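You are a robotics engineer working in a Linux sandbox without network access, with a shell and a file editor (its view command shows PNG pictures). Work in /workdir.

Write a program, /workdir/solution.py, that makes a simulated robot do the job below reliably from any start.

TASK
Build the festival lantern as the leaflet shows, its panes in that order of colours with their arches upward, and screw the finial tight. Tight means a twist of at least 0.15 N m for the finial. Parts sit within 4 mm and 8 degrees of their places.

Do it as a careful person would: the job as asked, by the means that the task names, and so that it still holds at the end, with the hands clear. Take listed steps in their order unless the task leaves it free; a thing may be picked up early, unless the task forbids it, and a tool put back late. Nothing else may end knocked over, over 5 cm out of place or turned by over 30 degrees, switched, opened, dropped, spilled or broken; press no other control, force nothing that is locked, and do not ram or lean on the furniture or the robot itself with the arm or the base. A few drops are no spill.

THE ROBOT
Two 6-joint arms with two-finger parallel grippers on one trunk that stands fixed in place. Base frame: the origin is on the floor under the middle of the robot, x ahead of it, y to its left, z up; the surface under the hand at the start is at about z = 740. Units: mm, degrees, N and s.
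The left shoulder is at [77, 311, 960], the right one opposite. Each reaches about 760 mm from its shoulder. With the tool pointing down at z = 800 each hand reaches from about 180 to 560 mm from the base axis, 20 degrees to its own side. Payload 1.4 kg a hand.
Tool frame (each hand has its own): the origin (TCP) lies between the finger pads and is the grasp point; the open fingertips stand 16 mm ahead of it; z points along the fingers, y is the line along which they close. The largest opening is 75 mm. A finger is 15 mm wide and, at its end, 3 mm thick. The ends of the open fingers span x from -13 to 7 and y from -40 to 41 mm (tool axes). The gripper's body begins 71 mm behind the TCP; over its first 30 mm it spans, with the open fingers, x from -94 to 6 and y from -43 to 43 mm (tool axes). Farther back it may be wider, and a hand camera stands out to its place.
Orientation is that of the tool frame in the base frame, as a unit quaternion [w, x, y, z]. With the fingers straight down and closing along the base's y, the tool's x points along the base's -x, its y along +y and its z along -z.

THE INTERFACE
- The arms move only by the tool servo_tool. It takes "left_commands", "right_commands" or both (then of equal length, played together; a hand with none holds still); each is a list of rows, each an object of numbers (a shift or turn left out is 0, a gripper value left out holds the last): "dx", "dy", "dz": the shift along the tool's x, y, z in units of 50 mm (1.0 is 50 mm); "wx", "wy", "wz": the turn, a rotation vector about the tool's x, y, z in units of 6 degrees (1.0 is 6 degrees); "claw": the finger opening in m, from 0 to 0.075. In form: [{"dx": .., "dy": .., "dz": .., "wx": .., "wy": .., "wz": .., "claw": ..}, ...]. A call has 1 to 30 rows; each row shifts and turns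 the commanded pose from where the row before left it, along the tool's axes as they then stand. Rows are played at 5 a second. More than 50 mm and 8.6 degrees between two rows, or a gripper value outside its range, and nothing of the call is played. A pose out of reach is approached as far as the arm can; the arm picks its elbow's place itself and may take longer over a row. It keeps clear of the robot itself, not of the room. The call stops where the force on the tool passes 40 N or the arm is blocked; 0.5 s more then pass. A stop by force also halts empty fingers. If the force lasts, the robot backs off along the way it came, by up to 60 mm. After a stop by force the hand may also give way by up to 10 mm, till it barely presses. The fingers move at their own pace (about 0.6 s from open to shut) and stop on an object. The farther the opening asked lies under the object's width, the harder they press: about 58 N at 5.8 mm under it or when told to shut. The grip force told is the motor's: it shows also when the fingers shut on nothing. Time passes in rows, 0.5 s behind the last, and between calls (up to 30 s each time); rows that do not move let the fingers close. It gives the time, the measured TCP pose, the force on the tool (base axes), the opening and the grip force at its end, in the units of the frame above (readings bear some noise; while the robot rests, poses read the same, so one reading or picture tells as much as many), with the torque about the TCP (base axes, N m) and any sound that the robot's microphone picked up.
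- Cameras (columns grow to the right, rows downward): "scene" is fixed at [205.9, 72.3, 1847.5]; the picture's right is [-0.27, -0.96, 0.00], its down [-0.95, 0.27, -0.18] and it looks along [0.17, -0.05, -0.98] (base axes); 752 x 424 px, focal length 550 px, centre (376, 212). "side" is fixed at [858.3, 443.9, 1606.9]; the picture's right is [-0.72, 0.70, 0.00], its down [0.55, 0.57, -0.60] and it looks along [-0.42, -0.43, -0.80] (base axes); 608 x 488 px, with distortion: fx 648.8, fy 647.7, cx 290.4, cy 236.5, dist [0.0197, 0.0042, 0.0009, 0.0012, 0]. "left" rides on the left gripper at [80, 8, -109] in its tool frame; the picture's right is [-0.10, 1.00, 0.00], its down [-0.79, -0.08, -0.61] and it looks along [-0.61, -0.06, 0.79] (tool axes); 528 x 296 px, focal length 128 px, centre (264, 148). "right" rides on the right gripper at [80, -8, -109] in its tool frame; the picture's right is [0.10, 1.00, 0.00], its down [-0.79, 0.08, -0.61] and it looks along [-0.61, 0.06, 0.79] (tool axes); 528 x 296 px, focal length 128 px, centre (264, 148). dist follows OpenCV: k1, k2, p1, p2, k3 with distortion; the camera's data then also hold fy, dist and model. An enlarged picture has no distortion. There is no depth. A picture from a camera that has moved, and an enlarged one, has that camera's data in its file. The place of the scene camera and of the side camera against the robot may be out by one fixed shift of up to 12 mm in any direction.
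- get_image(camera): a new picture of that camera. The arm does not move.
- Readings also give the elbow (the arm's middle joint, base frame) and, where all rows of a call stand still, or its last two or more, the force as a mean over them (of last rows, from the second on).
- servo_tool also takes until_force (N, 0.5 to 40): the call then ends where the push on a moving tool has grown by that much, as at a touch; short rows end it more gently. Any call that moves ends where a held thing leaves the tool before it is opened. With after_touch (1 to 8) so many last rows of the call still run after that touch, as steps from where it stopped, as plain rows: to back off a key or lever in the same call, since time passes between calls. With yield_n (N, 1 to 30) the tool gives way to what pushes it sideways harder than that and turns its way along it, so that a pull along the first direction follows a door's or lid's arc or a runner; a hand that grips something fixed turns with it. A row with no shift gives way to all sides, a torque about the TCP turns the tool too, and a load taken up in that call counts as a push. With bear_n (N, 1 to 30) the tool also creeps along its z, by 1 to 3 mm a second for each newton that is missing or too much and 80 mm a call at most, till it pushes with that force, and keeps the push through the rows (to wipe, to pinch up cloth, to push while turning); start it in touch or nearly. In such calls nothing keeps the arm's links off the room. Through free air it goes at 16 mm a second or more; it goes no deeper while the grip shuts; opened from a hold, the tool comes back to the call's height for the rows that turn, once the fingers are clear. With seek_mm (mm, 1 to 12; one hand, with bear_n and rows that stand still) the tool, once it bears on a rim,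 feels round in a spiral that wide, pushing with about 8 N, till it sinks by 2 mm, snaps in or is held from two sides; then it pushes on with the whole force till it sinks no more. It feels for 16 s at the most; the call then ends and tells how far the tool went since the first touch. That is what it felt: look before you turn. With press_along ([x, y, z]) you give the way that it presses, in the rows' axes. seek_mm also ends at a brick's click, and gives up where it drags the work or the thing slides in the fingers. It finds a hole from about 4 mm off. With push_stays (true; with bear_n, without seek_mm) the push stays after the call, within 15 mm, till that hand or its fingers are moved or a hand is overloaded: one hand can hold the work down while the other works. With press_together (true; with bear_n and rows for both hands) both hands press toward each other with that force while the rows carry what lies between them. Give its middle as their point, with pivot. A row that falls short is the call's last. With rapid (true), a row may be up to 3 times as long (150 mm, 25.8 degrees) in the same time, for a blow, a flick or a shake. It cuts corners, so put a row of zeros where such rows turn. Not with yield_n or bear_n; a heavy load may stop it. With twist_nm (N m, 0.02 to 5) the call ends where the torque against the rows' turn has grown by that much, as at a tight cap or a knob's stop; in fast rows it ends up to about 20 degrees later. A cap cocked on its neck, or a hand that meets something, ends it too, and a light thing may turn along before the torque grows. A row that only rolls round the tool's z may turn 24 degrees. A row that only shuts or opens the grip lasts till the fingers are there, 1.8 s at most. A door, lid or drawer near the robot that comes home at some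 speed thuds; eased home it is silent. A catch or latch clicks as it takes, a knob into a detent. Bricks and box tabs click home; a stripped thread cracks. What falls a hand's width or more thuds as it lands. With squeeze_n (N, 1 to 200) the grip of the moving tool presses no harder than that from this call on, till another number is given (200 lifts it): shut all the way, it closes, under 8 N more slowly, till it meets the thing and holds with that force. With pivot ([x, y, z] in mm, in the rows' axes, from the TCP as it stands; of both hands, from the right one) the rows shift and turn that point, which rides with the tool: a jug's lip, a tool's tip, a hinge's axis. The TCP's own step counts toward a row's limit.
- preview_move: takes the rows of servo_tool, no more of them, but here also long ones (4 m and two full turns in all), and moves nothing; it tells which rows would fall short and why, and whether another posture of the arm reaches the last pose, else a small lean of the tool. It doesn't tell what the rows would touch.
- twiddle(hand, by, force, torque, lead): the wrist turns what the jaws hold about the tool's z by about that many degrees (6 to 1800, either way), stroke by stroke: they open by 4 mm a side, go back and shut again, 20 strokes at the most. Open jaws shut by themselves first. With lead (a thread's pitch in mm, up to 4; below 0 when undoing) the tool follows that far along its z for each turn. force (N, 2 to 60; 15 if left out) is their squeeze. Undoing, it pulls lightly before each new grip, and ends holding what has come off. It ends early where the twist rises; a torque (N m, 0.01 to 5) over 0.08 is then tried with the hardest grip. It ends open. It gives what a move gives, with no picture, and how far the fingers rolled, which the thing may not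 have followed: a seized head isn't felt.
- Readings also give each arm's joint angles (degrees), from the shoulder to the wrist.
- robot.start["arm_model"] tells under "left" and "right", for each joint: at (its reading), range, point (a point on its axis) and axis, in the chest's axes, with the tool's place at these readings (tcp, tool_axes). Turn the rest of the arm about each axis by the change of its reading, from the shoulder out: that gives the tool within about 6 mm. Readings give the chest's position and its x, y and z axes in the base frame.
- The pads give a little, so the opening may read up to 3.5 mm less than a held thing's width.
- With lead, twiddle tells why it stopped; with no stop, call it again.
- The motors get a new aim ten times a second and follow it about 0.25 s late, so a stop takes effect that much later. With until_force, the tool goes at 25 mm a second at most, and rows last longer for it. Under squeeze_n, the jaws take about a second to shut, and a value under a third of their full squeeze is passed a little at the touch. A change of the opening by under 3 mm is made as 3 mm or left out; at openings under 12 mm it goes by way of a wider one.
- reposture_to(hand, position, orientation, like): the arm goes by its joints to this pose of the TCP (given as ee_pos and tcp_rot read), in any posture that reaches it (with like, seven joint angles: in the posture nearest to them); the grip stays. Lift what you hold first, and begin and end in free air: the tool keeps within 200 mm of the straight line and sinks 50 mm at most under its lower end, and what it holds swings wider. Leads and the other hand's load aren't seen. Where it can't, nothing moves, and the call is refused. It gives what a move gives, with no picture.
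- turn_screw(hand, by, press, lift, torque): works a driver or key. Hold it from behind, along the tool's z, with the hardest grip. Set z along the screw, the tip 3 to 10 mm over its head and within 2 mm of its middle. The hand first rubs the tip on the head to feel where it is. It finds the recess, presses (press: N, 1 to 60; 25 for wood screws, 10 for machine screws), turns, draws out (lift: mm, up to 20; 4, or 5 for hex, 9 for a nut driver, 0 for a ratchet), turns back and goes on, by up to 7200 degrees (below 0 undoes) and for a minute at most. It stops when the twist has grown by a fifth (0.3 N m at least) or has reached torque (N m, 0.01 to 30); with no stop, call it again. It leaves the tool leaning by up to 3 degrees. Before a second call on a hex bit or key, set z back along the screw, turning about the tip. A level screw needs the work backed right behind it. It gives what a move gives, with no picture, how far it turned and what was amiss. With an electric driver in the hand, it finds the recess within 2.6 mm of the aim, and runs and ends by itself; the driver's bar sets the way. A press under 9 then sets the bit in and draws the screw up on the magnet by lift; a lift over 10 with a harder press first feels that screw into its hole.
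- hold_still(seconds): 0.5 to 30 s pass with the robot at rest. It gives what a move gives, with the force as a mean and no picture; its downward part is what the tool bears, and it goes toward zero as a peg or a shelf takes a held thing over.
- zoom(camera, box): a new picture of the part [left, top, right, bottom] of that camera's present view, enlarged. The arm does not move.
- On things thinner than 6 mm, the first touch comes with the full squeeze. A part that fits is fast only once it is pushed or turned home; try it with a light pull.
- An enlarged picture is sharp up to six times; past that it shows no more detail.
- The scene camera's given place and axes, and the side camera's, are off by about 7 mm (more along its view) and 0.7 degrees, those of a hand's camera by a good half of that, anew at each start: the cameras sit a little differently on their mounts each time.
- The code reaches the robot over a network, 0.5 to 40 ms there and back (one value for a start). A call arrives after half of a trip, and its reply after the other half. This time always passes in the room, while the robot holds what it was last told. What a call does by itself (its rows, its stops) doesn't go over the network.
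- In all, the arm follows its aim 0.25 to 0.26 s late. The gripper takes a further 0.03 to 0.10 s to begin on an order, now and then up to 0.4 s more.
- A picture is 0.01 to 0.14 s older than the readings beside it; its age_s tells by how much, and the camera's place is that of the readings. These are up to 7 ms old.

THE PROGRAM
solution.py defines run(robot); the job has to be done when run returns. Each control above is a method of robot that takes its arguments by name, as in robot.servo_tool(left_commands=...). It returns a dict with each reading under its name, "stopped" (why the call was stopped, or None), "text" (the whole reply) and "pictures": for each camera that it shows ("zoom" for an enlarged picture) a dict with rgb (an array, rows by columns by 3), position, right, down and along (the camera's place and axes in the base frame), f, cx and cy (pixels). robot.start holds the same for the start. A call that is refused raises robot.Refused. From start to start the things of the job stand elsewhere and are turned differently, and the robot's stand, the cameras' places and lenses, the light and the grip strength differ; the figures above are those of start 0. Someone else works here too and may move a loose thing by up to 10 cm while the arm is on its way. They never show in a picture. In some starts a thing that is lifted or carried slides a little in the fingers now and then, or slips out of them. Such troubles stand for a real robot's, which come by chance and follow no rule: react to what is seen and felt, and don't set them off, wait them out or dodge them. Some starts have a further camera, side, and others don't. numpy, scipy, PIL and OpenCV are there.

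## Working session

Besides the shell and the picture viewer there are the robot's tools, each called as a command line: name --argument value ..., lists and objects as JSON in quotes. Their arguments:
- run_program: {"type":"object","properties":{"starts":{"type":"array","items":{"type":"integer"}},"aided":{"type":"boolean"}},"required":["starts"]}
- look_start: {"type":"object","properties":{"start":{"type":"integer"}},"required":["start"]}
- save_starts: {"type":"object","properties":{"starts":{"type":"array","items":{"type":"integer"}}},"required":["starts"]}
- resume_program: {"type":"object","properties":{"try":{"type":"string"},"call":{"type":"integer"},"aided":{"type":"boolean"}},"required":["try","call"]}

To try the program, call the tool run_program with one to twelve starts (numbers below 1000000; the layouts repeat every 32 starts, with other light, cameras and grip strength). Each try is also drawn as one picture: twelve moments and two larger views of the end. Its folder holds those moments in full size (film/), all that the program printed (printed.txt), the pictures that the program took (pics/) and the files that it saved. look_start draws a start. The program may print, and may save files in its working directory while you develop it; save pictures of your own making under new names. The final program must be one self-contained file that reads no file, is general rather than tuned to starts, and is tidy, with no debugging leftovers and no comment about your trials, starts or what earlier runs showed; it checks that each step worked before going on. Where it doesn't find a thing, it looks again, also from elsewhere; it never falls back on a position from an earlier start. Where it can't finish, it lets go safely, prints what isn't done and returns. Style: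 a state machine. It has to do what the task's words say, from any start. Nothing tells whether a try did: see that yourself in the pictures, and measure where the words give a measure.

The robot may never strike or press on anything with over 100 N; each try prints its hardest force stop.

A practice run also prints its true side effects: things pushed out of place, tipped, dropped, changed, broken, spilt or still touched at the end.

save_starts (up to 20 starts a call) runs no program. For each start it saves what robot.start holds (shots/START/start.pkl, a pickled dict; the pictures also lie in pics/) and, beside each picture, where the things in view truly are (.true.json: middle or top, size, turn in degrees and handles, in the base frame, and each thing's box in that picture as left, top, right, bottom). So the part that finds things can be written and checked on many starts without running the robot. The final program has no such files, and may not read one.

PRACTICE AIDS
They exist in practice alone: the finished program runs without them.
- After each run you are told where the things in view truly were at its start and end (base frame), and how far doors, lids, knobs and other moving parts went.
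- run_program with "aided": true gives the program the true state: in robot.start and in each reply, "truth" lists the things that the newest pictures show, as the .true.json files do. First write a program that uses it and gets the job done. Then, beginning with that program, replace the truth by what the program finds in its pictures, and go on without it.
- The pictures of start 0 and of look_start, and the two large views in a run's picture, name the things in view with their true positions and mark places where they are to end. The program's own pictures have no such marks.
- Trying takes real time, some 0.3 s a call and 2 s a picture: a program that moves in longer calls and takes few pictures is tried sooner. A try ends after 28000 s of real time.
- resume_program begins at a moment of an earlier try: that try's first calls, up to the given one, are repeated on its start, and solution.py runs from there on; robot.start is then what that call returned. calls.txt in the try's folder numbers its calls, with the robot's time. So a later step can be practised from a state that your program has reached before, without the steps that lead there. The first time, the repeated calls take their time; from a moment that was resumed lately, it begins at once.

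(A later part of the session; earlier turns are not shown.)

```bash
cd /workdir && cat src/g_find.py
```

```text
# ---------------------------------------------------------------------------- finding things

UPRIGHT, UPSIDE_DOWN, LYING = np.eye(3), turn([180, 0, 0]), turn([0, 90, 0])
RESTS = {   # the ways each part can lie on even ground
    'holder': [UPRIGHT, UPSIDE_DOWN, LYING], 'candle': [UPRIGHT, LYING], 'pillar': [LYING, UPRIGHT],
    'ring': [UPRIGHT, UPSIDE_DOWN], 'dome': [UPRIGHT, turn([0, 140, 0])], 'bead': [UPRIGHT, LYING, UPSIDE_DOWN],
    'finial': [UPRIGHT, LYING, turn([0, 121, 0])], **{colour: [LYING] for colour in PANE_COLOURS},
}
DIRECTIONS = np.array([polar(math.sqrt(1 - z * z), 137.508 * k, z) for k, z in enumerate(np.linspace(-0.993, 0.993, 140))])
RANDOM = np.random.default_rng(0)


class Part(Body):
    """A loose part. Its origin is in the middle of its underside."""

    def __init__(self, name, T=None, steady=False):
        super().__init__(name, SOLIDS[name], T)
        self.steady = steady    # in a stand or in the lantern, so that it can serve as a landmark
        self.known = steady     # seen from near by since it last came to rest
        self.perched = False    # not lying as it would on even ground
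        self.middle = self.solids[0].middle
        self.skin = np.concatenate([solid.skin(3.0) for solid in self.solids])
        self.radius = np.linalg.norm(self.skin - self.middle, axis=1).max()
        self.corners = self.skin[np.unique((self.skin @ DIRECTIONS.T).argmax(0))]
        self.half_width = self.skin[:, 1].max()
        self.blur = 0.35 / self.half_width
        self.flip = pose(2 * self.middle, UPSIDE_DOWN)  # changes its two ends over

    @property
    def centre(self):
        return carry(self.world, self.middle)

    @property
    def berth(self):
        """What a hand keeps clear of: its skin, but more round a pillar in the lantern, which jumps out at a touch."""
        return self.skin + 1.5 * unit(self.skin * [1, 1, 0]) * (self.name == 'pillar' and self.parent is not None)

    def doubt(self, shift, tilt, spin=None, about=None):
        """A covariance of its pose, for shifts along the world's axes and turns about its middle or another point."""
        frame = pose(self.middle if about is None else about, self.world[:3, :3].T)
        return scatter(frame, np.r_[np.broadcast_to(shift, 3), tilt, tilt, tilt if spin is None else spin])

    def doubt_in_hand(self, slide):
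        """A covariance of its pose between two finger pads, where it can slide up or down and pivot."""
        play = 0.2 * slide
        return self.doubt((0, 0, slide), 0) + scatter(inverse(self.T) @ PADS, [play, 0.2, play, 0.3, 1.6 * slide, 0.3])

    def height_over_ground(self, T):
        points = carry(T, self.skin)
        return float((points[:, 2] - ground(points)).min())

    def slide_from(self, T):
        """How far its ends lie from where they would at another pose."""
        ends = [np.zeros(3), 2 * self.middle]
        return float(np.linalg.norm(carry(self.T, ends) - carry(T, ends), axis=1).max())

    def alike(self, A, B):
        """Whether it lies about the same way at two poses."""
        across = abs(A[:3, 0] @ B[:3, 0]) if self.name in PANE_COLOURS else 1.0
        return norm(carry(A - B, self.middle)) < 7 and min(A[:3, 2] @ B[:3, 2], across) > 0.94

    @staticmethod
    def pinched(T, nominal):
        """The pose nearest to T that flat pads allow a part which they could hold at a nominal pose; in the tool's frame."""
        nominal = inverse(PADS) @ nominal
        return PADS @ from_step(to_step(inverse(PADS) @ T @ inverse(nominal)) * [1, 0, 1, 0, 1, 0]) @ nominal

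    def level(self, within):
        """Sets it exactly as it would rest if it lies nearly so on even ground, and tells whether it does."""
        axis, points = self.T[:3, 2], carry(self.T, self.skin)
        if np.ptp(ground(points[points[:, 2] < points[:, 2].min() + 0.4 * self.radius])) > 0:
            return False
        for rest in sorted(RESTS[self.name], key=lambda rest: abs(math.acos(rest[2, 2]) - math.acos(np.clip(axis[2], -1, 1)))):
            goal = np.r_[unit(axis[:2]) * norm(rest[:2, 2]), rest[2, 2]]
            rotation = swing_onto(axis, goal) @ self.T[:3, :3]
            if self.name in PANE_COLOURS:
                rotation = swing_onto(rotation[:, 1], rotation[:, 1] * [1, 1, 0]) @ rotation
            if norm(turn_vector(rotation @ self.T[:3, :3].T)) < within:
                self.T = pose(self.centre - rotation @ self.middle, rotation)
                return True
        return False

    def guises(self):
        """Its pose, and for the bead and the ring also the one with its two ends changed over; the more upright first."""
        poses = [self.T] + [self.T @ self.flip] * (self.name in ('bead', 'ring'))
        return [T for T in poses if T[2, 2] > max(each[2, 2] for each in poses) - 1]

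    def land(self, eye):
        """Shifts it along the line of sight till it rests on the ground, for pictures tell little of distance."""
        sight = unit(self.centre - eye)
        self.T = shifted(self.T, sight * np.clip(self.height_over_ground(self.T) / max(-sight[2], 0.5), -8, 8))

    def resting(self, place, rotation):
        """Its pose on the ground with its middle over this place, leaning on the mat's edge where it would."""
        beyond = np.r_[MAT_LOW - place[:2], place[:2] - MAT_HIGH]
        axis = [(0, -1, 0), (1, 0, 0), (0, 1, 0), (-1, 0, 0)][beyond.argmax()]
        poses = []
        for lean in (0, 5, 9, 14, 19, 25) if -3 < beyond.max() < self.radius else (0,):
            leaning = turn(np.multiply(axis, lean)) @ rotation
            T = pose(np.r_[place[:2], 0] - leaning @ self.middle, leaning)
            poses.append(shifted(T, -self.height_over_ground(T) * UP))
        return min(poses, key=lambda T: carry(T, self.middle)[2])


def ground(points):
    """The height of the table, the mat or the lantern's base under each point."""
    flat = np.asarray(points)[..., :2]
    on_base = (np.abs(flat @ np.array([polar(1, angle)[:2] for angle in (0, 60, 120)]).T) < 76).all(-1)
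    return np.where(on_base, FLOOR_Z, np.where(((flat > MAT_LOW) & (flat < MAT_HIGH)).all(-1), 0.0, TABLE_Z))


def find_board(view, height):
    """The board's pose in the frame of the view's camera, from the outline of its blue mat at about this height."""
    cell = 6.0
    x, y = np.mgrid[0:1000:cell, -900:900:cell]
    pixels = view.project(np.stack([x, y, np.full_like(x, height)], -1))
    blue = np.tanh(likelihood(view.colour(pixels), MATERIAL['mat']) - 1.0) * view.inside(pixels)
    best = (-np.inf, None)
    for yaw in range(-30, 31, 2):
        around = np.mgrid[-50:51, -90:91].transpose(1, 2, 0) * cell @ turn([0, 0, yaw])[:2, :2]
        beyond = np.maximum(MAT_LOW - around, around - MAT_HIGH).max(-1)
        shape = np.where(beyond < 0, 1.0, -1.0) * (np.abs(beyond) < 40)
        score = cv2.filter2D(blue.astype(np.float32), -1, shape.astype(np.float32), borderType=cv2.BORDER_CONSTANT)
        i = np.unravel_index(score.argmax(), score.shape)
        best = max(best, (score[i], spun(yaw, (x[i], y[i], height))), key=lambda pair: pair[0])
    return best[1]


def find_leaflet(view):
    """The leaflet's pose, from its pale lower outline against the table."""
    outline = np.concatenate([np.linspace(a, b, 30) for a, b in (LEAFLET[:2], LEAFLET[[1, 2]], LEAFLET[[0, 3]])])
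    outline = outline[outline[:, 2] < 200]
    inward = 7 * np.where(outline[:, 2:] == 0, unit(LEAFLET[3] - LEAFLET[0]), -np.sign(outline * [0, 1, 0]))
    places = np.mgrid[130:280:5, -150:151:6, TABLE_Z:TABLE_Z + 1].reshape(3, -1).T
    best = (-np.inf, None)
    for yaw in range(-22, 23, 2):
        pixels = [view.project(places[:, None] + carry(spun(yaw), outline + side * inward)) for side in (1, -1)]
        inner, outer = (np.tanh((view.colour(each) @ [-1, 1, 0] + 0.44) / 0.08) for each in pixels)
        score = ((inner - outer) * view.inside(pixels[0]) * view.inside(pixels[1])).sum(1)
        best = max(best, (score.max(), spun(yaw, places[score.argmax()])), key=lambda pair: pair[0])
    return best[1]


def window(view, centre, radius, cells):
    """A square grid of pixels over what lies within a radius of a point, and the size in mm of one of its cells there."""
    far = max(carry(inverse(view.camera.world), centre)[2], radius)
    middle = view.project(centre)
    half = radius * view.f / far * math.hypot(1, norm(middle - view.centre) / view.f)
    steps = np.linspace(-half, half, cells)
    return middle + np.stack(np.meshgrid(steps, steps), -1), 2 * half / (cells - 1) * far / view.f


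def evidence(views, part, others, cells=72):
    """How much of a part's area in the views (in mm²) looks like it rather than like what lies behind; and that area."""
    good = area = 0.0
    for view in views:
        pixels, cell = window(view, part.centre, 1.12 * part.radius, cells)
        pixels = pixels[view.inside(pixels)]
        depth, material, _ = view.cast([part], pixels)
        pixels, material, depth = (each[np.isfinite(depth)] for each in (pixels, material, depth))
        behind_depth, behind, _ = view.cast(others, pixels)
        shows = (depth < behind_depth) & (KIN[material] != KIN[behind])
        if shows.any():
            good += float(testimony(view.colour(pixels[shows][None])[0], material[shows], behind[shows]).sum()) * cell ** 2
            area += int(shows.sum()) * cell ** 2
    return good, area


def borne_out(part, match, views, others):
    """Whether the views show a part where a match has put it: by its edges, or by fewer of them and its colours."""
    if match.shows(part):
        return True
    good, area = evidence(views, part, others)
    return match.support(part)[1] > 0.2 and good > 0.6 * max(area, 50.0)


def belied(part, view, others):
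    """Whether a view shows the background where it ought to show a part."""
    sight = part.centre - view.camera.world[:3, 3]
    if part.name in PANE_COLOURS and abs(unit(sight) @ part.world[:3, 0]) < 0.4:    # glare takes its colour away
        return False
    good, area = evidence([view], part, others, 40)
    return area > max(700.0, 120 * (norm(sight) / view.f) ** 2) and good < -0.3 * area


def likely_places(view, part, others):
    """Places on the table where a view has the part's colours and the other models do not explain them."""
    cell = 3.0
    x, y = np.mgrid[-240:340:cell, -700:480:cell]
    points = np.stack([x, y, ground(np.stack([x, y], -1)) + 8.0], -1)
    pixels = view.project(points)
    shows = view.inside(pixels)
    if not shows.any():
        return []
    behind, colour = view.cast(others, pixels[shows])[1], view.colour(pixels)[shows]
    materials = {int(material) for solid in part.solids for material in solid.material} - {MATERIAL['finger'], MATERIAL['bore']}
    gain = np.zeros(x.shape, np.float32)
    gain[shows] = np.max([testimony(colour, material, behind) for material in materials], 0) * (behind != MATERIAL['other'])
    spot, around = (cv2.GaussianBlur(np.maximum(gain, 0), (0, 0), size * part.radius / cell) for size in (0.45, 1.3))
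    gain = spot - around
    places = []
    while len(places) < 4 and gain.max() > 0.03:
        i = np.unravel_index(gain.argmax(), gain.shape)
        places.append((float(gain[i]), view, points[i]))
        gain[np.hypot(x - x[i], y - y[i]) < 1.3 * part.radius] = 0
    return places


@functools.cache
def aspects(name):
    """For each of the DIRECTIONS: points that show on a part from there, their materials, and the area that they cover."""
    part, found = Part(name), []
    square = 2 * (np.outer(np.arange(2500) + 0.5, [0.7548777, 0.5698403]) % 1) - 1
    for direction in DIRECTIONS:
        eye = part.middle + 600 * direction
        rays = unit(part.middle + part.radius * square @ swing_onto(UP, direction)[:, :2].T - eye)
        depth, material, _ = cast([part], eye, rays)
        hits = np.flatnonzero(np.isfinite(depth))
        i = np.resize(hits, 96)
        found.append((eye + depth[i, None] * rays[i], material[i], 4 * part.radius ** 2 * len(hits) / len(rays)))
    return [np.array(each) for each in zip(*found)]


class Clues:
    """How far the colours round a place in a view speak for each material of a part, rather than for the other things."""

    CELLS = 120

    def __init__(self, view, part, others, place, reach):
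        self.view, self.part, self.eye = view, part, view.camera.world[:3, 3]
        self.far = norm(place - self.eye)
        pixels, _ = window(view, place, reach, self.CELLS)
        self.corner, self.cell = pixels[0, 0], pixels[0, 1, 0] - pixels[0, 0, 0]
        self.depth, behind = (each.reshape(self.CELLS, -1) for each in view.cast(others, pixels.reshape(-1, 2))[:2])
        colour, shows = view.colour(pixels), view.inside(pixels)
        shows[[0, -1]] = shows[:, [0, -1]] = False
        self.votes = np.zeros((len(MATERIAL), self.CELLS, self.CELLS))
        for material in np.unique(aspects(part.name)[1]):
            self.votes[material] = cv2.GaussianBlur(testimony(colour, material, behind), (0, 0), 0.6) * shows

    def score(self, poses):
        """For each of many poses, the area (in mm²) that speaks for it less the area that speaks against it."""
        points, materials, areas = aspects(self.part.name)
        eyes = np.einsum('nji,nj->ni', poses[:, :3, :3], self.eye - poses[:, :3, 3]) - self.part.middle
        k = (eyes @ DIRECTIONS.T).argmax(1)
        points = carry_each(poses, points[k])
        column, row = np.clip(np.rint((self.view.project(points) - self.corner) / self.cell), 0, self.CELLS - 1).astype(int).T
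        shows = np.linalg.norm(points - self.eye, axis=2) < self.depth[row.T, column.T] + 2
        return (self.votes[materials[k], row.T, column.T] * shows).mean(1) * areas[k] * self.far ** 2 / (eyes ** 2).sum(1)


def varied(poses, doubt, count):
    """So many poses at random round each of these, with this covariance."""
    steps = RANDOM.multivariate_normal(np.zeros(6), doubt, len(poses) * count)
    return np.repeat(poses, count, 0) @ poses_of(steps[:, :3], turns_of(steps[:, 3:]))


def heights(part, poses):
    """How high a part is over the ground at each of many poses."""
    corners = carry_each(poses, part.corners)
    return (corners[..., 2] - ground(corners)).min(1)


def climb(clues, part, poses, doubt, flips=False):
    """Varies the most promising of many poses till they suit the clues. Gives the best few that differ, with their scores."""
    def scores(poses):
        height = heights(part, poses) * (part.parent is None)
        afloat = np.maximum(height, 0) * (len(clues) > 1)
        poses[:, 2, 3] += afloat - height
        return sum(each.score(poses) for each in clues) / len(clues) * (1 - np.minimum(afloat, 12) / 120)

    score = scores(poses)
    for k, share in enumerate(np.geomspace(1, 0.1, 14)):
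        best = np.argsort(-score)[:64]
        poses = poses[best]
        if flips and k == 6:
            poses[40:] = poses[:24] @ part.flip
        tries = varied(poses, share ** 2 * doubt, 12)
        tries[::12] = poses
        score = scores(tries).reshape(-1, 12)
        poses, score = tries[12 * np.arange(len(poses)) + score.argmax(1)], score.max(1)
    found = []
    for i in np.argsort(-score)[:40]:
        if score[i] > 0.7 * score.max() > 0 and not any(part.alike(poses[i], T) for _, T in found):
            found.append((float(score[i]), poses[i]))
    return found[:5]


def likely_poses(views, part, others, place, spread, guesses=()):
    """The poses, with their scores, in which a part may rest within spread of a place; then the best for each rest."""
    def strewn(rotations):
        poses = poses_of(place + RANDOM.normal(0, spread / 2, (len(rotations), 3)) - rotations @ part.middle, rotations)
        poses[:, 2, 3] -= heights(part, poses)
        return poses

    clues = [Clues(view, part, others, place, part.radius + 1.3 * spread) for view in views]
    rests, shift = RESTS[part.name], 1.5 + part.radius / 18
    level = [strewn(turns_of(RANDOM.uniform(0, 360, (700, 1)) * UP) @ rest) for rest in rests]
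    doubt = scatter(pose(part.middle), [shift] * 3 + [10] * 3)
    poses = level + [strewn(Rotation.from_quat(RANDOM.normal(size=(1500, 4))).as_matrix())]
    poses += [guesses, varied(np.array(guesses), doubt, 200)] if len(guesses) else []
    found = climb(clues, part, np.concatenate(poses), doubt, True)
    for rest, poses in zip(rests, level) if len(views) > 1 else ():
        best = climb(clues, part, poses, scatter(pose(part.middle, rest.T), [shift, shift, 0.01, 0.01, 0.01, 10]))[:1]
        found += [each for each in best if not any(part.alike(each[1], T) for _, T in found)]
    return found


def settle(views, part, others, loose=()):
    """Matches a resting part to views, freely and then as on even ground. Keeps the better; gives how well it is borne out."""
    def match(shift, tilt, searches):
        if len(views) == 1:
            part.land(views[0].camera.world[:3, 3])
        free = {part: part.doubt(shift, tilt, 8), **{view.camera: [0.5, 0.5, 0.5, 0.1, 0.1, 0.1] for view in loose}}
        return Match(views, others + [part], free, searches, [part] + others[:4] * bool(loose), 3.0)

    def score(match):
        (good, area), edges = evidence(views, part, others, 110), match.support(part, 2.0)[1]
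        least = max(0.35 * area, min(0.25 * part.radius, 0.6 * part.half_width) * part.radius)
        unusual = part.name == 'holder' and part.T[2, 2] < 0.8
        return good * math.sqrt(edges) * (good > least and edges > 0.35) * (0.8 if unusual else 1.0)

    match((3, 3, 2), 6, [10, 7])
    best = (score(match((2, 2, 1.5), 5, [5, 4])), part.T, True)
    if part.level(45 if len(views) == 1 else 8) and (len(views) == 1 or abs(part.height_over_ground(part.T)) < 4):
        match((2, 2, 0.5), 0.2, [7, 5])
        best = max(best, (1.12 * score(match((1, 1, 0.3), 0.2, [4])), part.T, False), key=lambda each: each[0])
    return best


def keep_best(part, candidates, others):
    """Gives a part the best of some poses, each with the views that suggest it. Tells whether any is borne out."""
    best = (0.0, part.T, part.perched)
    for views, part.T in candidates:
        best = max(best, settle(views, part, others, views[1:]), key=lambda each: each[0])
    _, part.T, part.perched = best
    part.T = part.guises()[0]
    return best[0] > 0


def find_near(views, part, others, guesses=()):
    """Works out how a part rests near where it is thought to be, from views of that place. Tells whether it is there."""
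    poses = likely_poses(views, part, others, part.centre, 22, [part.T, *guesses])
    return keep_best(part, [(views, T) for T in [part.T] + [T for _, T in poses]], others)


def find_part(views, part, others, ruled_out=()):
    """Searches views of the table for a part, except at some places. Sets its pose and tells whether it was found."""
    places, poses = list(ruled_out), []
    for _, _, place in sorted((each for view in views for each in likely_places(view, part, others)), key=lambda each: -each[0]):
        if len(places) < 6 + len(ruled_out) and all(norm((place - other)[:2]) > 0.6 * part.radius for other in places):
            places.append(place)
            view = min(views, key=lambda view: np.abs(view.project(place) / view.size - 0.5).max())
            poses += [(score, [view], T) for score, T in likely_poses([view], part, others, place, 0.3 * part.radius + 4)[:3]]
    return keep_best(part, [each[1:] for each in sorted(poses, key=lambda each: -each[0])[:8]], others)


def find_in_hand(views, part, others, before):
    """Works out how a part has slid in the fingers since it had a pose there. Tells whether the views bear that out."""
    hand, guesses = part.parent.world, [part.T]
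    poses = varied(np.array([hand @ before]), part.doubt_in_hand(9), 1500)
    clues = [Clues(view, part, others, part.centre, part.radius + 25) for view in views]
    guesses += [part.pinched(inverse(hand) @ T, before) for _, T in climb(clues, part, poses, part.doubt_in_hand(3))]
    guesses += [part.T @ part.flip] * (part.name == 'pillar')
    best = (0.0, guesses[0])
    for T in guesses:
        part.T = T
        count, edges = Match(views, others + [part], {part: part.doubt_in_hand(3)}, [11, 7, 4], [part]).support(within=2.0)
        good, area = evidence(views, part, others)
        if good > 0.35 * area and edges > 0.4 and count > 10:
            best = max(best, (good * edges * (1.15 if T is guesses[0] else 1), part.T), key=lambda pair: pair[0])
    part.T = best[1]
    return best[0] > 0
```

```bash
cd /workdir && cat src/a_head.py src/b_geom.py src/d_vision.py src/e_kit.py | cut -c1-170
```

```text
"""Builds the festival lantern: holder, candle, pillars, panes, roof ring, dome, bead, finial.

Every part has a small solid model. The models are matched to the edges in the pictures, which
tells where the hands, the board and the parts truly are. A planner picks hand, grip and way for
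each part, and a state machine fetches, fits and checks the parts in the leaflet's order.

Lengths are in mm and angles in degrees, unless a name says otherwise. Poses are 4 x 4 matrices.
The world frame is the board's: its origin is on the mat under the middle of the lantern.
"""
import copy
import dataclasses
import enum
import functools
import itertools
import math

import cv2
import numpy as np
from scipy.spatial import ConvexHull, KDTree
from scipy.spatial.transform import Rotation


# ---------------------------------------------------------------------------- poses

UP = np.array([0.0, 0.0, 1.0])


def unit(v):
    v = np.asarray(v, float)
    return v / (np.linalg.norm(v, axis=-1, keepdims=True) + 1e-12)


def norm(v):
    return float(np.linalg.norm(v))


def turn(vector):
    """Rotation matrix of a rotation vector in degrees."""
    return cv2.Rodrigues(np.radians(np.asarray(vector, float)))[0]


def turn_vector(matrix):
    return np.degrees(Rotation.from_matrix(matrix).as_rotvec())


def squared(matrix):
    """The rotation matrix nearest to a rounded one."""
    u, _, v = np.linalg.svd(np.asarray(matrix, float))
    return u @ v


def pose(place=(0, 0, 0), rotation=None):
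    result = np.eye(4)
    result[:3, 3] = place
    if rotation is not None:
        result[:3, :3] = rotation
    return result


def spun(degrees, place=(0, 0, 0)):
    return pose(place, turn([0, 0, degrees]))


def inverse(T):
    return pose(-T[:3, :3].T @ T[:3, 3], T[:3, :3].T)


def carry(T, points):
    return np.asarray(points, float) @ T[:3, :3].T + T[:3, 3]


def carry_each(poses, points):
    """Points as each of many poses carries them."""
    return poses[:, None, :3, 3] + points @ poses[:, :3, :3].swapaxes(1, 2)


def poses_of(places, rotations):
    poses = np.tile(np.eye(4), (len(places), 1, 1))
    poses[:, :3, 3], poses[:, :3, :3] = places, rotations
    return poses


def turns_of(vectors):
    return Rotation.from_rotvec(vectors, degrees=True).as_matrix()


def shifted(T, by):
    return pose(T[:3, 3] + by, T[:3, :3])


def from_step(step):
    return pose(step[:3], turn(step[3:]))


def to_step(T):
    return np.r_[T[:3, 3], turn_vector(T[:3, :3])]


def scatter(T, deviations):
    """The covariance of a body's pose whose steps have these deviations in a frame T of that body."""
    lever = np.kron(np.eye(2), T[:3, :3])
    lever[:3, 3:] = np.radians(np.cross(T[:3, 3], T[:3, :3].T).T)
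    return lever @ np.diag(np.square(deviations)) @ lever.T


def between(A, B, share):
    swing = turn_vector(A[:3, :3].T @ B[:3, :3])
    return pose(A[:3, 3] + share * (B[:3, 3] - A[:3, 3]), A[:3, :3] @ turn(share * swing))


def apart(A, B):
    """Distance and angle between two poses."""
    step = to_step(inverse(A) @ B)
    return norm(step[:3]), norm(step[3:])


def angle_between(a, b):
    return math.degrees(math.atan2(norm(np.cross(a, b)), float(np.dot(a, b))))


def swing_onto(a, b):
    """The shortest rotation that takes direction a to direction b."""
    axis = np.cross(a, b)
    if norm(axis) < 1e-9:
        axis = np.cross(a, [0.3, 0.5, 0.8])
    return turn(unit(axis) * angle_between(a, b))


def heading(v):
    return math.degrees(math.atan2(v[1], v[0]))


def polar(radius, degrees, z=0.0):
    return np.array([radius * math.cos(math.radians(degrees)), radius * math.sin(math.radians(degrees)), z])


def wrap(degrees, period=360.0):
    return (degrees + period / 2) % period - period / 2


# ---------------------------------------------------------------------------- matching models to pictures

def cast(bodies, eye, rays):
    """Distance, material and body number of what the models show along these rays."""
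    depth, material, owner = np.full(len(rays), np.inf), np.zeros(len(rays), int), np.full(len(rays), -1)
    for number, body in enumerate(bodies):
        T = body.world
        local_eye, local_rays = (eye - T[:3, 3]) @ T[:3, :3], rays @ T[:3, :3]
        for solid in body.solids:
            to_middle = solid.middle - local_eye
            beyond = to_middle @ to_middle - solid.reach ** 2
            i = np.flatnonzero(local_rays @ to_middle > (math.sqrt(beyond) if beyond > 0 else -np.inf))
            if len(i):
                t, face = solid.hit(local_eye, local_rays[i])
                nearer = t < depth[i]
                i = i[nearer]
                depth[i], material[i], owner[i] = t[nearer], face[nearer], number
    return depth, material, owner


class View:
    """A picture, and the body that stands for its camera (x right, y down, z along the view)."""

    def __init__(self, picture, camera, balance):
        self.rgb, self.camera, self.balance = picture['rgb'], camera, balance
        self.f, self.centre = float(picture['f']), np.array([picture['cx'], picture['cy']], float) - 0.5
        self.size = np.array(self.rgb.shape[1::-1])
        self.smooth = cv2.GaussianBlur(self.rgb.astype(np.float32), (0, 0), 0.6)

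    def project(self, points):
        local = carry(inverse(self.camera.world), points)
        return self.centre + self.f * local[..., :2] / np.maximum(local[..., 2:], 1e-3)

    def rays(self, pixels):
        flat = (np.asarray(pixels, float) - self.centre) / self.f
        return unit(np.concatenate([flat, np.ones_like(flat[..., :1])], -1)) @ self.camera.world[:3, :3].T

    def on_level(self, pixels, z):
        """The points at height z that show at these pixels."""
        eye, rays = self.camera.world[:3, 3], self.rays(pixels)
        return eye + rays * ((z - eye[2]) / np.minimum(rays[..., 2:], -1e-6))

    def inside(self, pixels, border=0.0):
        return ((pixels >= border) & (pixels <= self.size - 1 - border)).all(-1)

    def sample(self, pixels):
        pixels = pixels.astype(np.float32)
        return cv2.remap(self.smooth, pixels[..., 0], pixels[..., 1], cv2.INTER_LINEAR, borderMode=cv2.BORDER_REPLICATE)

    def colour(self, pixels):
        return colour_of(self.sample(pixels)) - self.balance

    def cast(self, bodies, pixels):
        return cast(bodies, self.camera.world[:3, 3], self.rays(pixels))

    def kept(self):
        """This view, with a camera that stays where the picture was taken."""
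        view = copy.copy(self)
        view.camera = Body('camera', T=self.camera.world)
        return view

    def outline(self, body, spacing):
        """Points along all edges of a body, about spacing pixels apart, and their directions, in its own frame."""
        eye = carry(inverse(body.world), self.camera.world[:3, 3])
        lines = np.concatenate([solid.lines(eye) for solid in body.solids])
        a, along = lines[:, 0] - eye, unit(lines[:, 1] - lines[:, 0])
        start = (a * along).sum(1)
        far = np.linalg.norm(a - start[:, None] * along, axis=1) + 1e-6
        first = np.arctan2(start, far)
        sweep = np.arctan2(start + np.linalg.norm(lines[:, 1] - lines[:, 0], axis=1), far) - first
        i, share = spread(np.round(sweep * self.f / spacing).astype(int))
        points = [lines[i, 0] + along[i] * (far[i] * np.tan(first[i] + share * sweep[i]) - start[i])[:, None]]
        directions = [along[i]]
        circles = np.concatenate([solid.circles for solid in body.solids])
        size = circles[:, 3] * self.f / np.linalg.norm(circles[:, :3] - eye, axis=1)
        i, share = spread(np.minimum(np.round(2 * math.pi * size / spacing), 200).astype(int))
        cosine, sine = np.cos(2 * math.pi * share), np.sin(2 * math.pi * share)
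        points.append(circles[i, :3] + circles[i, 3:] * np.c_[cosine, sine, 0 * sine])
        directions.append(np.c_[-sine, cosine, 0 * sine])
        return np.concatenate(points), np.concatenate(directions)


class Edges:
    """The places where a body's model shows a change of material in a view, and where the picture shows it."""

    REACH = 8

    def __init__(self, view, body, scene, search, spacing):
        self.view, self.body = view, body
        local, directions = view.outline(body, spacing)
        T, eye = body.world, view.camera.world[:3, 3]
        points = carry(T, local)
        pixels = view.project(points)
        i = np.flatnonzero(view.inside(pixels, 3))
        along = unit(view.project(points[i] + 0.01 * directions[i] @ T[:3, :3].T) - pixels[i])
        normal = along[:, ::-1] * [1, -1]
        depth, sides, _ = view.cast(scene, np.r_[pixels[i] - 0.004 * normal, pixels[i] + 0.004 * normal])
        depth, sides = depth.reshape(2, -1), sides.reshape(2, -1)
        keep = (np.abs(depth.min(0) - np.linalg.norm(points[i] - eye, axis=1)) < 1.2) & DISTINCT[sides[0], sides[1]]
        i, normal, sides = i[keep], normal[keep], sides[:, keep]
        step = max(0.75, search / self.REACH)
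        clear = view.cast(scene, np.r_[pixels[i] - 2.6 * step * normal, pixels[i] + 2.6 * step * normal])[1]
        keep = ~DISTINCT[clear.reshape(2, -1), sides].any(0)
        self.index, self.normal, self.sides = i[keep], normal[keep], sides[:, keep]
        self.local, self.found, self.weight = local[self.index], pixels[self.index], np.zeros(len(self.index))
        self.swelling = body.blur * ((self.found - view.project(carry(T, body.solids[0].middle))) * self.normal).sum(1)
        if len(self.index):
            self.search(step, search)

    def search(self, step, search):
        """Finds the step from the one material to the other across each edge, then its steepest place."""
        half = 3
        offsets = np.arange(-self.REACH - half, self.REACH + half + 1) * step
        colour = self.view.colour(self.found[:, None] + offsets[:, None] * self.normal[:, None])
        votes = vote(colour, self.sides[1][:, None], self.sides[0][:, None])
        count = len(offsets) - 2 * half
        score = sum(votes[:, half + k:half + k + count] - votes[:, half - k:half - k + count] for k in (1, 2, 3)) / 6
        offsets = offsets[half:-half]
        best = (score - 0.25 * (offsets / search) ** 2).argmax(1)
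        self.weight = np.clip((score[np.arange(len(best)), best] - 0.25) / 0.4, 0, 1)
        fine = offsets[best, None] + np.linspace(-3, 3, 13) * step
        rgb = self.view.sample(self.found[:, None] + fine[..., None] * self.normal[:, None])
        change = unit(rgb[:, -3:].mean(1) - rgb[:, :3].mean(1))
        slope = np.maximum(np.einsum('nkc,nc->nk', np.diff(rgb, axis=1), change), 0) ** 2 + 1e-9
        offset = (slope * (fine[:, 1:] + fine[:, :-1]) / 2).sum(1) / slope.sum(1)
        self.found = self.found + offset[:, None] * self.normal

    def misses(self):
        """How far, in pixels, the picture's edges lie from the model's."""
        return ((self.found - self.view.project(carry(self.body.world, self.local))) * self.normal).sum(1)

    def jacobian(self, free):
        """How the model's edges move for steps of the free bodies, each in its own frame."""
        C, points = self.view.camera.world, carry(self.body.world, self.local)
        seen = carry(inverse(C), points)
        pull = np.c_[self.normal, -(self.normal * seen[:, :2]).sum(1) / seen[:, 2]] * self.view.f / seen[:, 2:]
        pull = pull @ C[:3, :3].T
        columns = []
        for body in free:
            sign, T = self.body.rides_on(body) - self.view.camera.rides_on(body), body.world
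            lever = np.cross(points - T[:3, 3], pull) * math.pi / 180
            columns.append(sign * np.c_[pull @ T[:3, :3], lever @ T[:3, :3]])
        return np.concatenate(columns, 1)


class Match:
    """Moves some bodies till the models' edges lie on the pictures' edges.

    free maps each body that may move to how far it may be off: six deviations in its own frame, or a covariance.
    """

    EDGE_NOISE = 1.0

    def __init__(self, views, scene, free, searches, use=None, spacing=5.0):
        self.free = list(free)
        self.start = [body.T.copy() for body in self.free]
        self.prior = np.zeros((6 * len(free), 6 * len(free)))
        for k, doubt in enumerate(free.values()):
            doubt = np.asarray(doubt, float)
            self.prior[6 * k:6 * k + 6, 6 * k:6 * k + 6] = np.linalg.inv(np.diag(doubt ** 2) if doubt.ndim == 1 else doubt)
        self.covariance = np.linalg.inv(self.prior)
        for search in searches:
            self.edges = [Edges(view, body, scene, search, spacing) for view in views for body in use or scene
                          if body.solids and any(body.rides_on(f) != view.camera.rides_on(f) for f in free)]
            self.edges = [edges for edges in self.edges if len(edges.index)]
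            for tolerance in (0.5, 0.3, 0.2, 0.2):
                self.improve(max(0.7, tolerance * search), max(1.0, search / 4))

    def improve(self, tolerance, coarseness):
        drift = np.concatenate([to_step(inverse(start) @ body.T) for start, body in zip(self.start, self.free)])
        normal, pull = self.prior.copy(), -self.prior @ drift
        for edges in self.edges:
            misses, jacobian = edges.misses(), edges.jacobian(self.free)
            weight = edges.weight / (1 + (misses / tolerance) ** 2) ** 2 / (self.EDGE_NOISE * coarseness) ** 2
            terms = np.c_[jacobian, misses]
            sums, size = terms.T @ (terms * weight[:, None]), (weight * edges.swelling) @ terms
            sums -= np.outer(size, size) / (1 + weight @ edges.swelling ** 2)   # a wrong size tells nothing
            normal += sums[:-1, :-1]
            pull += sums[:-1, -1]
        self.covariance = np.linalg.inv(normal)
        for body, step in zip(self.free, (self.covariance @ pull).reshape(-1, 6)):
            body.T = body.T @ from_step(step)

    def doubt(self, body):
        k = 6 * self.free.index(body)
        return self.covariance[k:k + 6, k:k + 6]

    def support(self, body=None, within=1.5):
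        """How many edge points (of a body, or of all) the pictures bear out, and what share of them that is."""
        chosen = [edges for edges in self.edges if body is None or edges.body is body]
        good = sum(float((edges.weight * (np.abs(edges.misses()) < within)).sum()) for edges in chosen)
        return good, good / max(1, sum(len(edges.index) for edges in chosen))

    def shows(self, body):
        count, share = self.support(body)
        return count > 8 and share > 0.42

# ---------------------------------------------------------------------------- the kit and the hands

TABLE_Z, TABLE_LOW, TABLE_HIGH = -9.0, (-230.0, -750.0), (420.0, 480.0)
LEAFLET = np.array([(0, -211, 0), (0, 211, 0), (130, 211, 268), (130, -211, 268)], float)   # about the middle of its foot
MAT_LOW, MAT_HIGH = np.array([-200.0, -410.0]), np.array([120.0, 410.0])
FLOOR_Z, RIM_Z = 16.0, 28.0     # the top of the lantern's base, and of its sockets and rails
SOCKET_RADIUS = 66.0
SLOT_RADIUS = SOCKET_RADIUS * math.cos(math.pi / 6)
PILLAR_STANDS = [pose((x, y, 0)) for x in (-100, -25, 50) for y in (145, 200)]
PANE_STANDS = [pose((x, y, 0)) for x in (-100, -25, 50) for y in (272, 352)]
PANE_COLOURS = ('green', 'blue', 'pink')    # as on the leaflet: from the back round to the left, twice


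def rail(T, profile, material, faces=()):
    """A bar along y beside a pane's foot, with this profile of (x, z)."""
    return Hull(carry(T, [(x, y, z) for x, z in profile for y in (-22.6, 22.6)]), material, faces)


def fixtures():
    """The table, the board, the lantern's base and the stands."""
    tops = [(UP, 'wood')] + [(polar(1, angle, 0.85), 'wood') for angle in range(0, 360, 60)]
    base = [Hull(hexagon(76.2, 0) + hexagon(76.2, 14.1) + hexagon(74.6, FLOOR_Z), 'wood side', tops),
            Lathe([(26.4, FLOOR_Z, 'brass side'), (26.4, 20.4, 'brass'), (23.8, 20.4, 'brass side'), (23.8, FLOOR_Z, '')])]
    for angle in range(0, 360, 60):
        base.append(Lathe([(8.5, FLOOR_Z, 'brass side'), (8.5, RIM_Z, 'brass'), (5.8, RIM_Z, 'brass'),
                           (4.8, RIM_Z - 1, 'brass side'), (4.8, FLOOR_Z, '')], polar(SOCKET_RADIUS, angle + 30)))
        for side in (0, 180):
            T = spun(angle + side, polar(SLOT_RADIUS, angle))
            profile = [(2.25, FLOOR_Z), (5.65, FLOOR_Z), (5.65, RIM_Z), (3.65, RIM_Z), (2.25, RIM_Z - 1.4)]
            base.append(rail(T, profile, 'brass side', [(UP, 'brass'), (T[:3, :3] @ [-1, 0, 1], 'brass')]))
    stands = [Lathe([(9.45, 0, 'stand'), (9.45, 11.8, 'stand'), (5, 11.8, 'stand'), (5, 0, '')], T[:3, 3])
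              for T in PILLAR_STANDS]
    stands += [rail(T @ spun(side), [(2.4, 0), (5.3, 0), (5.3, 11), (2.4, 11)], 'stand')
               for T in PANE_STANDS for side in (0, 180)]
    return [Body('table', [Hull(box((*TABLE_LOW, -40), (*TABLE_HIGH, TABLE_Z)), 'table')]),
            Body('board', [Hull(box((*MAT_LOW, TABLE_Z), (*MAT_HIGH, 0)), 'board', [(UP, 'mat')])]),
            Body('base', base), Body('stands', stands)]


def pane_solids(colour):
    arch = [(18, 15.5), (18, 60), (15, 69), (0, 79.5)]
    window = [(x, side * y, z) for x in (-2.05, 2.05) for side in (-1, 1) for y, z in arch]
    return [Hull(box((-2, -23.5, 0), (2, 23.5, 86)), colour, [((1, 0, 0), 'frame'), ((-1, 0, 0), 'frame')]),
            Hull(window, colour)]


SOLIDS = {
    'holder': [Lathe([(0, 0, 'gilt'), (22.5, 0, 'outer gilt'), (23, 0.5, 'outer gilt'), (23, 15.2, 'gilt'), (22.4, 15.8, 'gilt'),
                      (20.4, 15.8, 'gilt'), (19.5, 14.9, 'inner gilt'), (19.5, 8.3, 'gilt'), (0, 8.3, '')])],
    'candle': [Lathe([(0, 0, 'wax'), (19, 0, 'wax'), (19, 29.8, 'wax'), (18.1, 30.7, 'wax'), (1.5, 30.7, 'flame'),
                      (4.5, 38.5, 'flame'), (3.6, 45, 'flame'), (0, 52, '')])],
    'pillar': [Lathe([(0, 0, 'gilt'), (3.4, 0, 'gilt'), (4.5, 2.5, 'gilt'), (4.5, 12, 'wood side'), (7.2, 12, 'wood side'),
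                      (7.2, 14.5, 'frame'), (7.2, 19, 'wood side'), (7.2, 83, 'frame'), (7.2, 87.5, 'wood side'),
                      (7.2, 90, 'wood side'), (3.9, 90, 'gilt'), (3.9, 100, 'gilt'), (0.8, 106, 'gilt'), (0, 106, '')])],
    'ring': [Hull(hexagon(71, 0) + hexagon(71, 12), 'wood side', [(UP, 'wood'), (-UP, 'wood')],
                  [(0, 0, 45.8)] + [(*polar(SOCKET_RADIUS, 30 + 60 * k)[:2], 4.5) for k in range(6)])],
    'dome': [Lathe([(0, 0, 'gilt'), (44, 0, 'gilt'), (44, 7.2, 'gilt'), (52, 7.2, 'gilt'), (52, 10, 'gilt'), (47.6, 10, 'red')]
                   + [(47.6 * math.cos(a), 16 + 36.8 * math.sin(a), 'red') for a in np.linspace(0.02, 1.25, 8)]
                   + [(11.2, 51.9, 'gilt'), (11.2, 54.6, 'gilt'), (8.8, 54.6, 'gilt'), (8.8, 68, 'gilt'),
                      (2.9, 68, 'gilt'), (2.9, 88, 'gilt'), (1.5, 90, 'gilt'), (0, 90, '')])],
    'bead': [Lathe([(3.5, 1.2, 'bead'), (4.8, 0, 'bead'), (9.1, 0, 'bead'), (12.6, 3, 'bead'), (12.6, 11.3, 'bead'),
                    (9.1, 14.3, 'bead'), (4.8, 14.3, 'bead'), (3.5, 13.1, 'finger'), (3.5, 1.2, '')])],
    'finial': [Lathe([(0, 12, 'bore'), (3.3, 12, 'bore'), (3.3, 0, 'gilt'), (10, 0, 'gilt'), (12.75, 2.2, 'gilt'),
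                      (12.75, 14, 'gilt'), (6, 20.3, 'gilt'), (0.9, 34, 'gilt'), (0, 34, '')])],
    **{colour: pane_solids(colour) for colour in PANE_COLOURS},
}

PADS = pose((0.8, 0, 12))   # where the fingers take things, in the tool's frame
FINGER = ((16, -5, 6.7, 2.7), (-11.8, -26.1, 7.4, 7.1), (-44.5, -62, 7, 21.2), (-60, -94, 7, 27))  # z, x, x, thickness


@functools.cache
def hand_solids(gap):
    """The fingers at this opening, the gripper's body and the wrist, in the tool's frame."""
    solids = [Hull(box((-94, -45, -101), (7, 45, -60)), 'finger'), Hull(box((-80, -36, -200), (-10, 36, -101)), 'finger')]
    for side in (1, -1):
        rings = [[(x, side * (gap / 2 + y), z) for x in (low, high) for y in (0, thick)] for z, low, high, thick in FINGER]
        solids += [Hull(a + b, 'finger') for a, b in zip(rings, rings[1:])]
    return solids


CAMERA_SOLIDS = [Hull(box((-12, -12, -27), (12, 12, -3)), 'finger'),     # its case and its stalk, in its own frame
                 Hull(np.r_[box((-6, -10, -21), (6, -10, -9)), box((-6, -85, 20), (6, -85, 32))], 'finger')]
```

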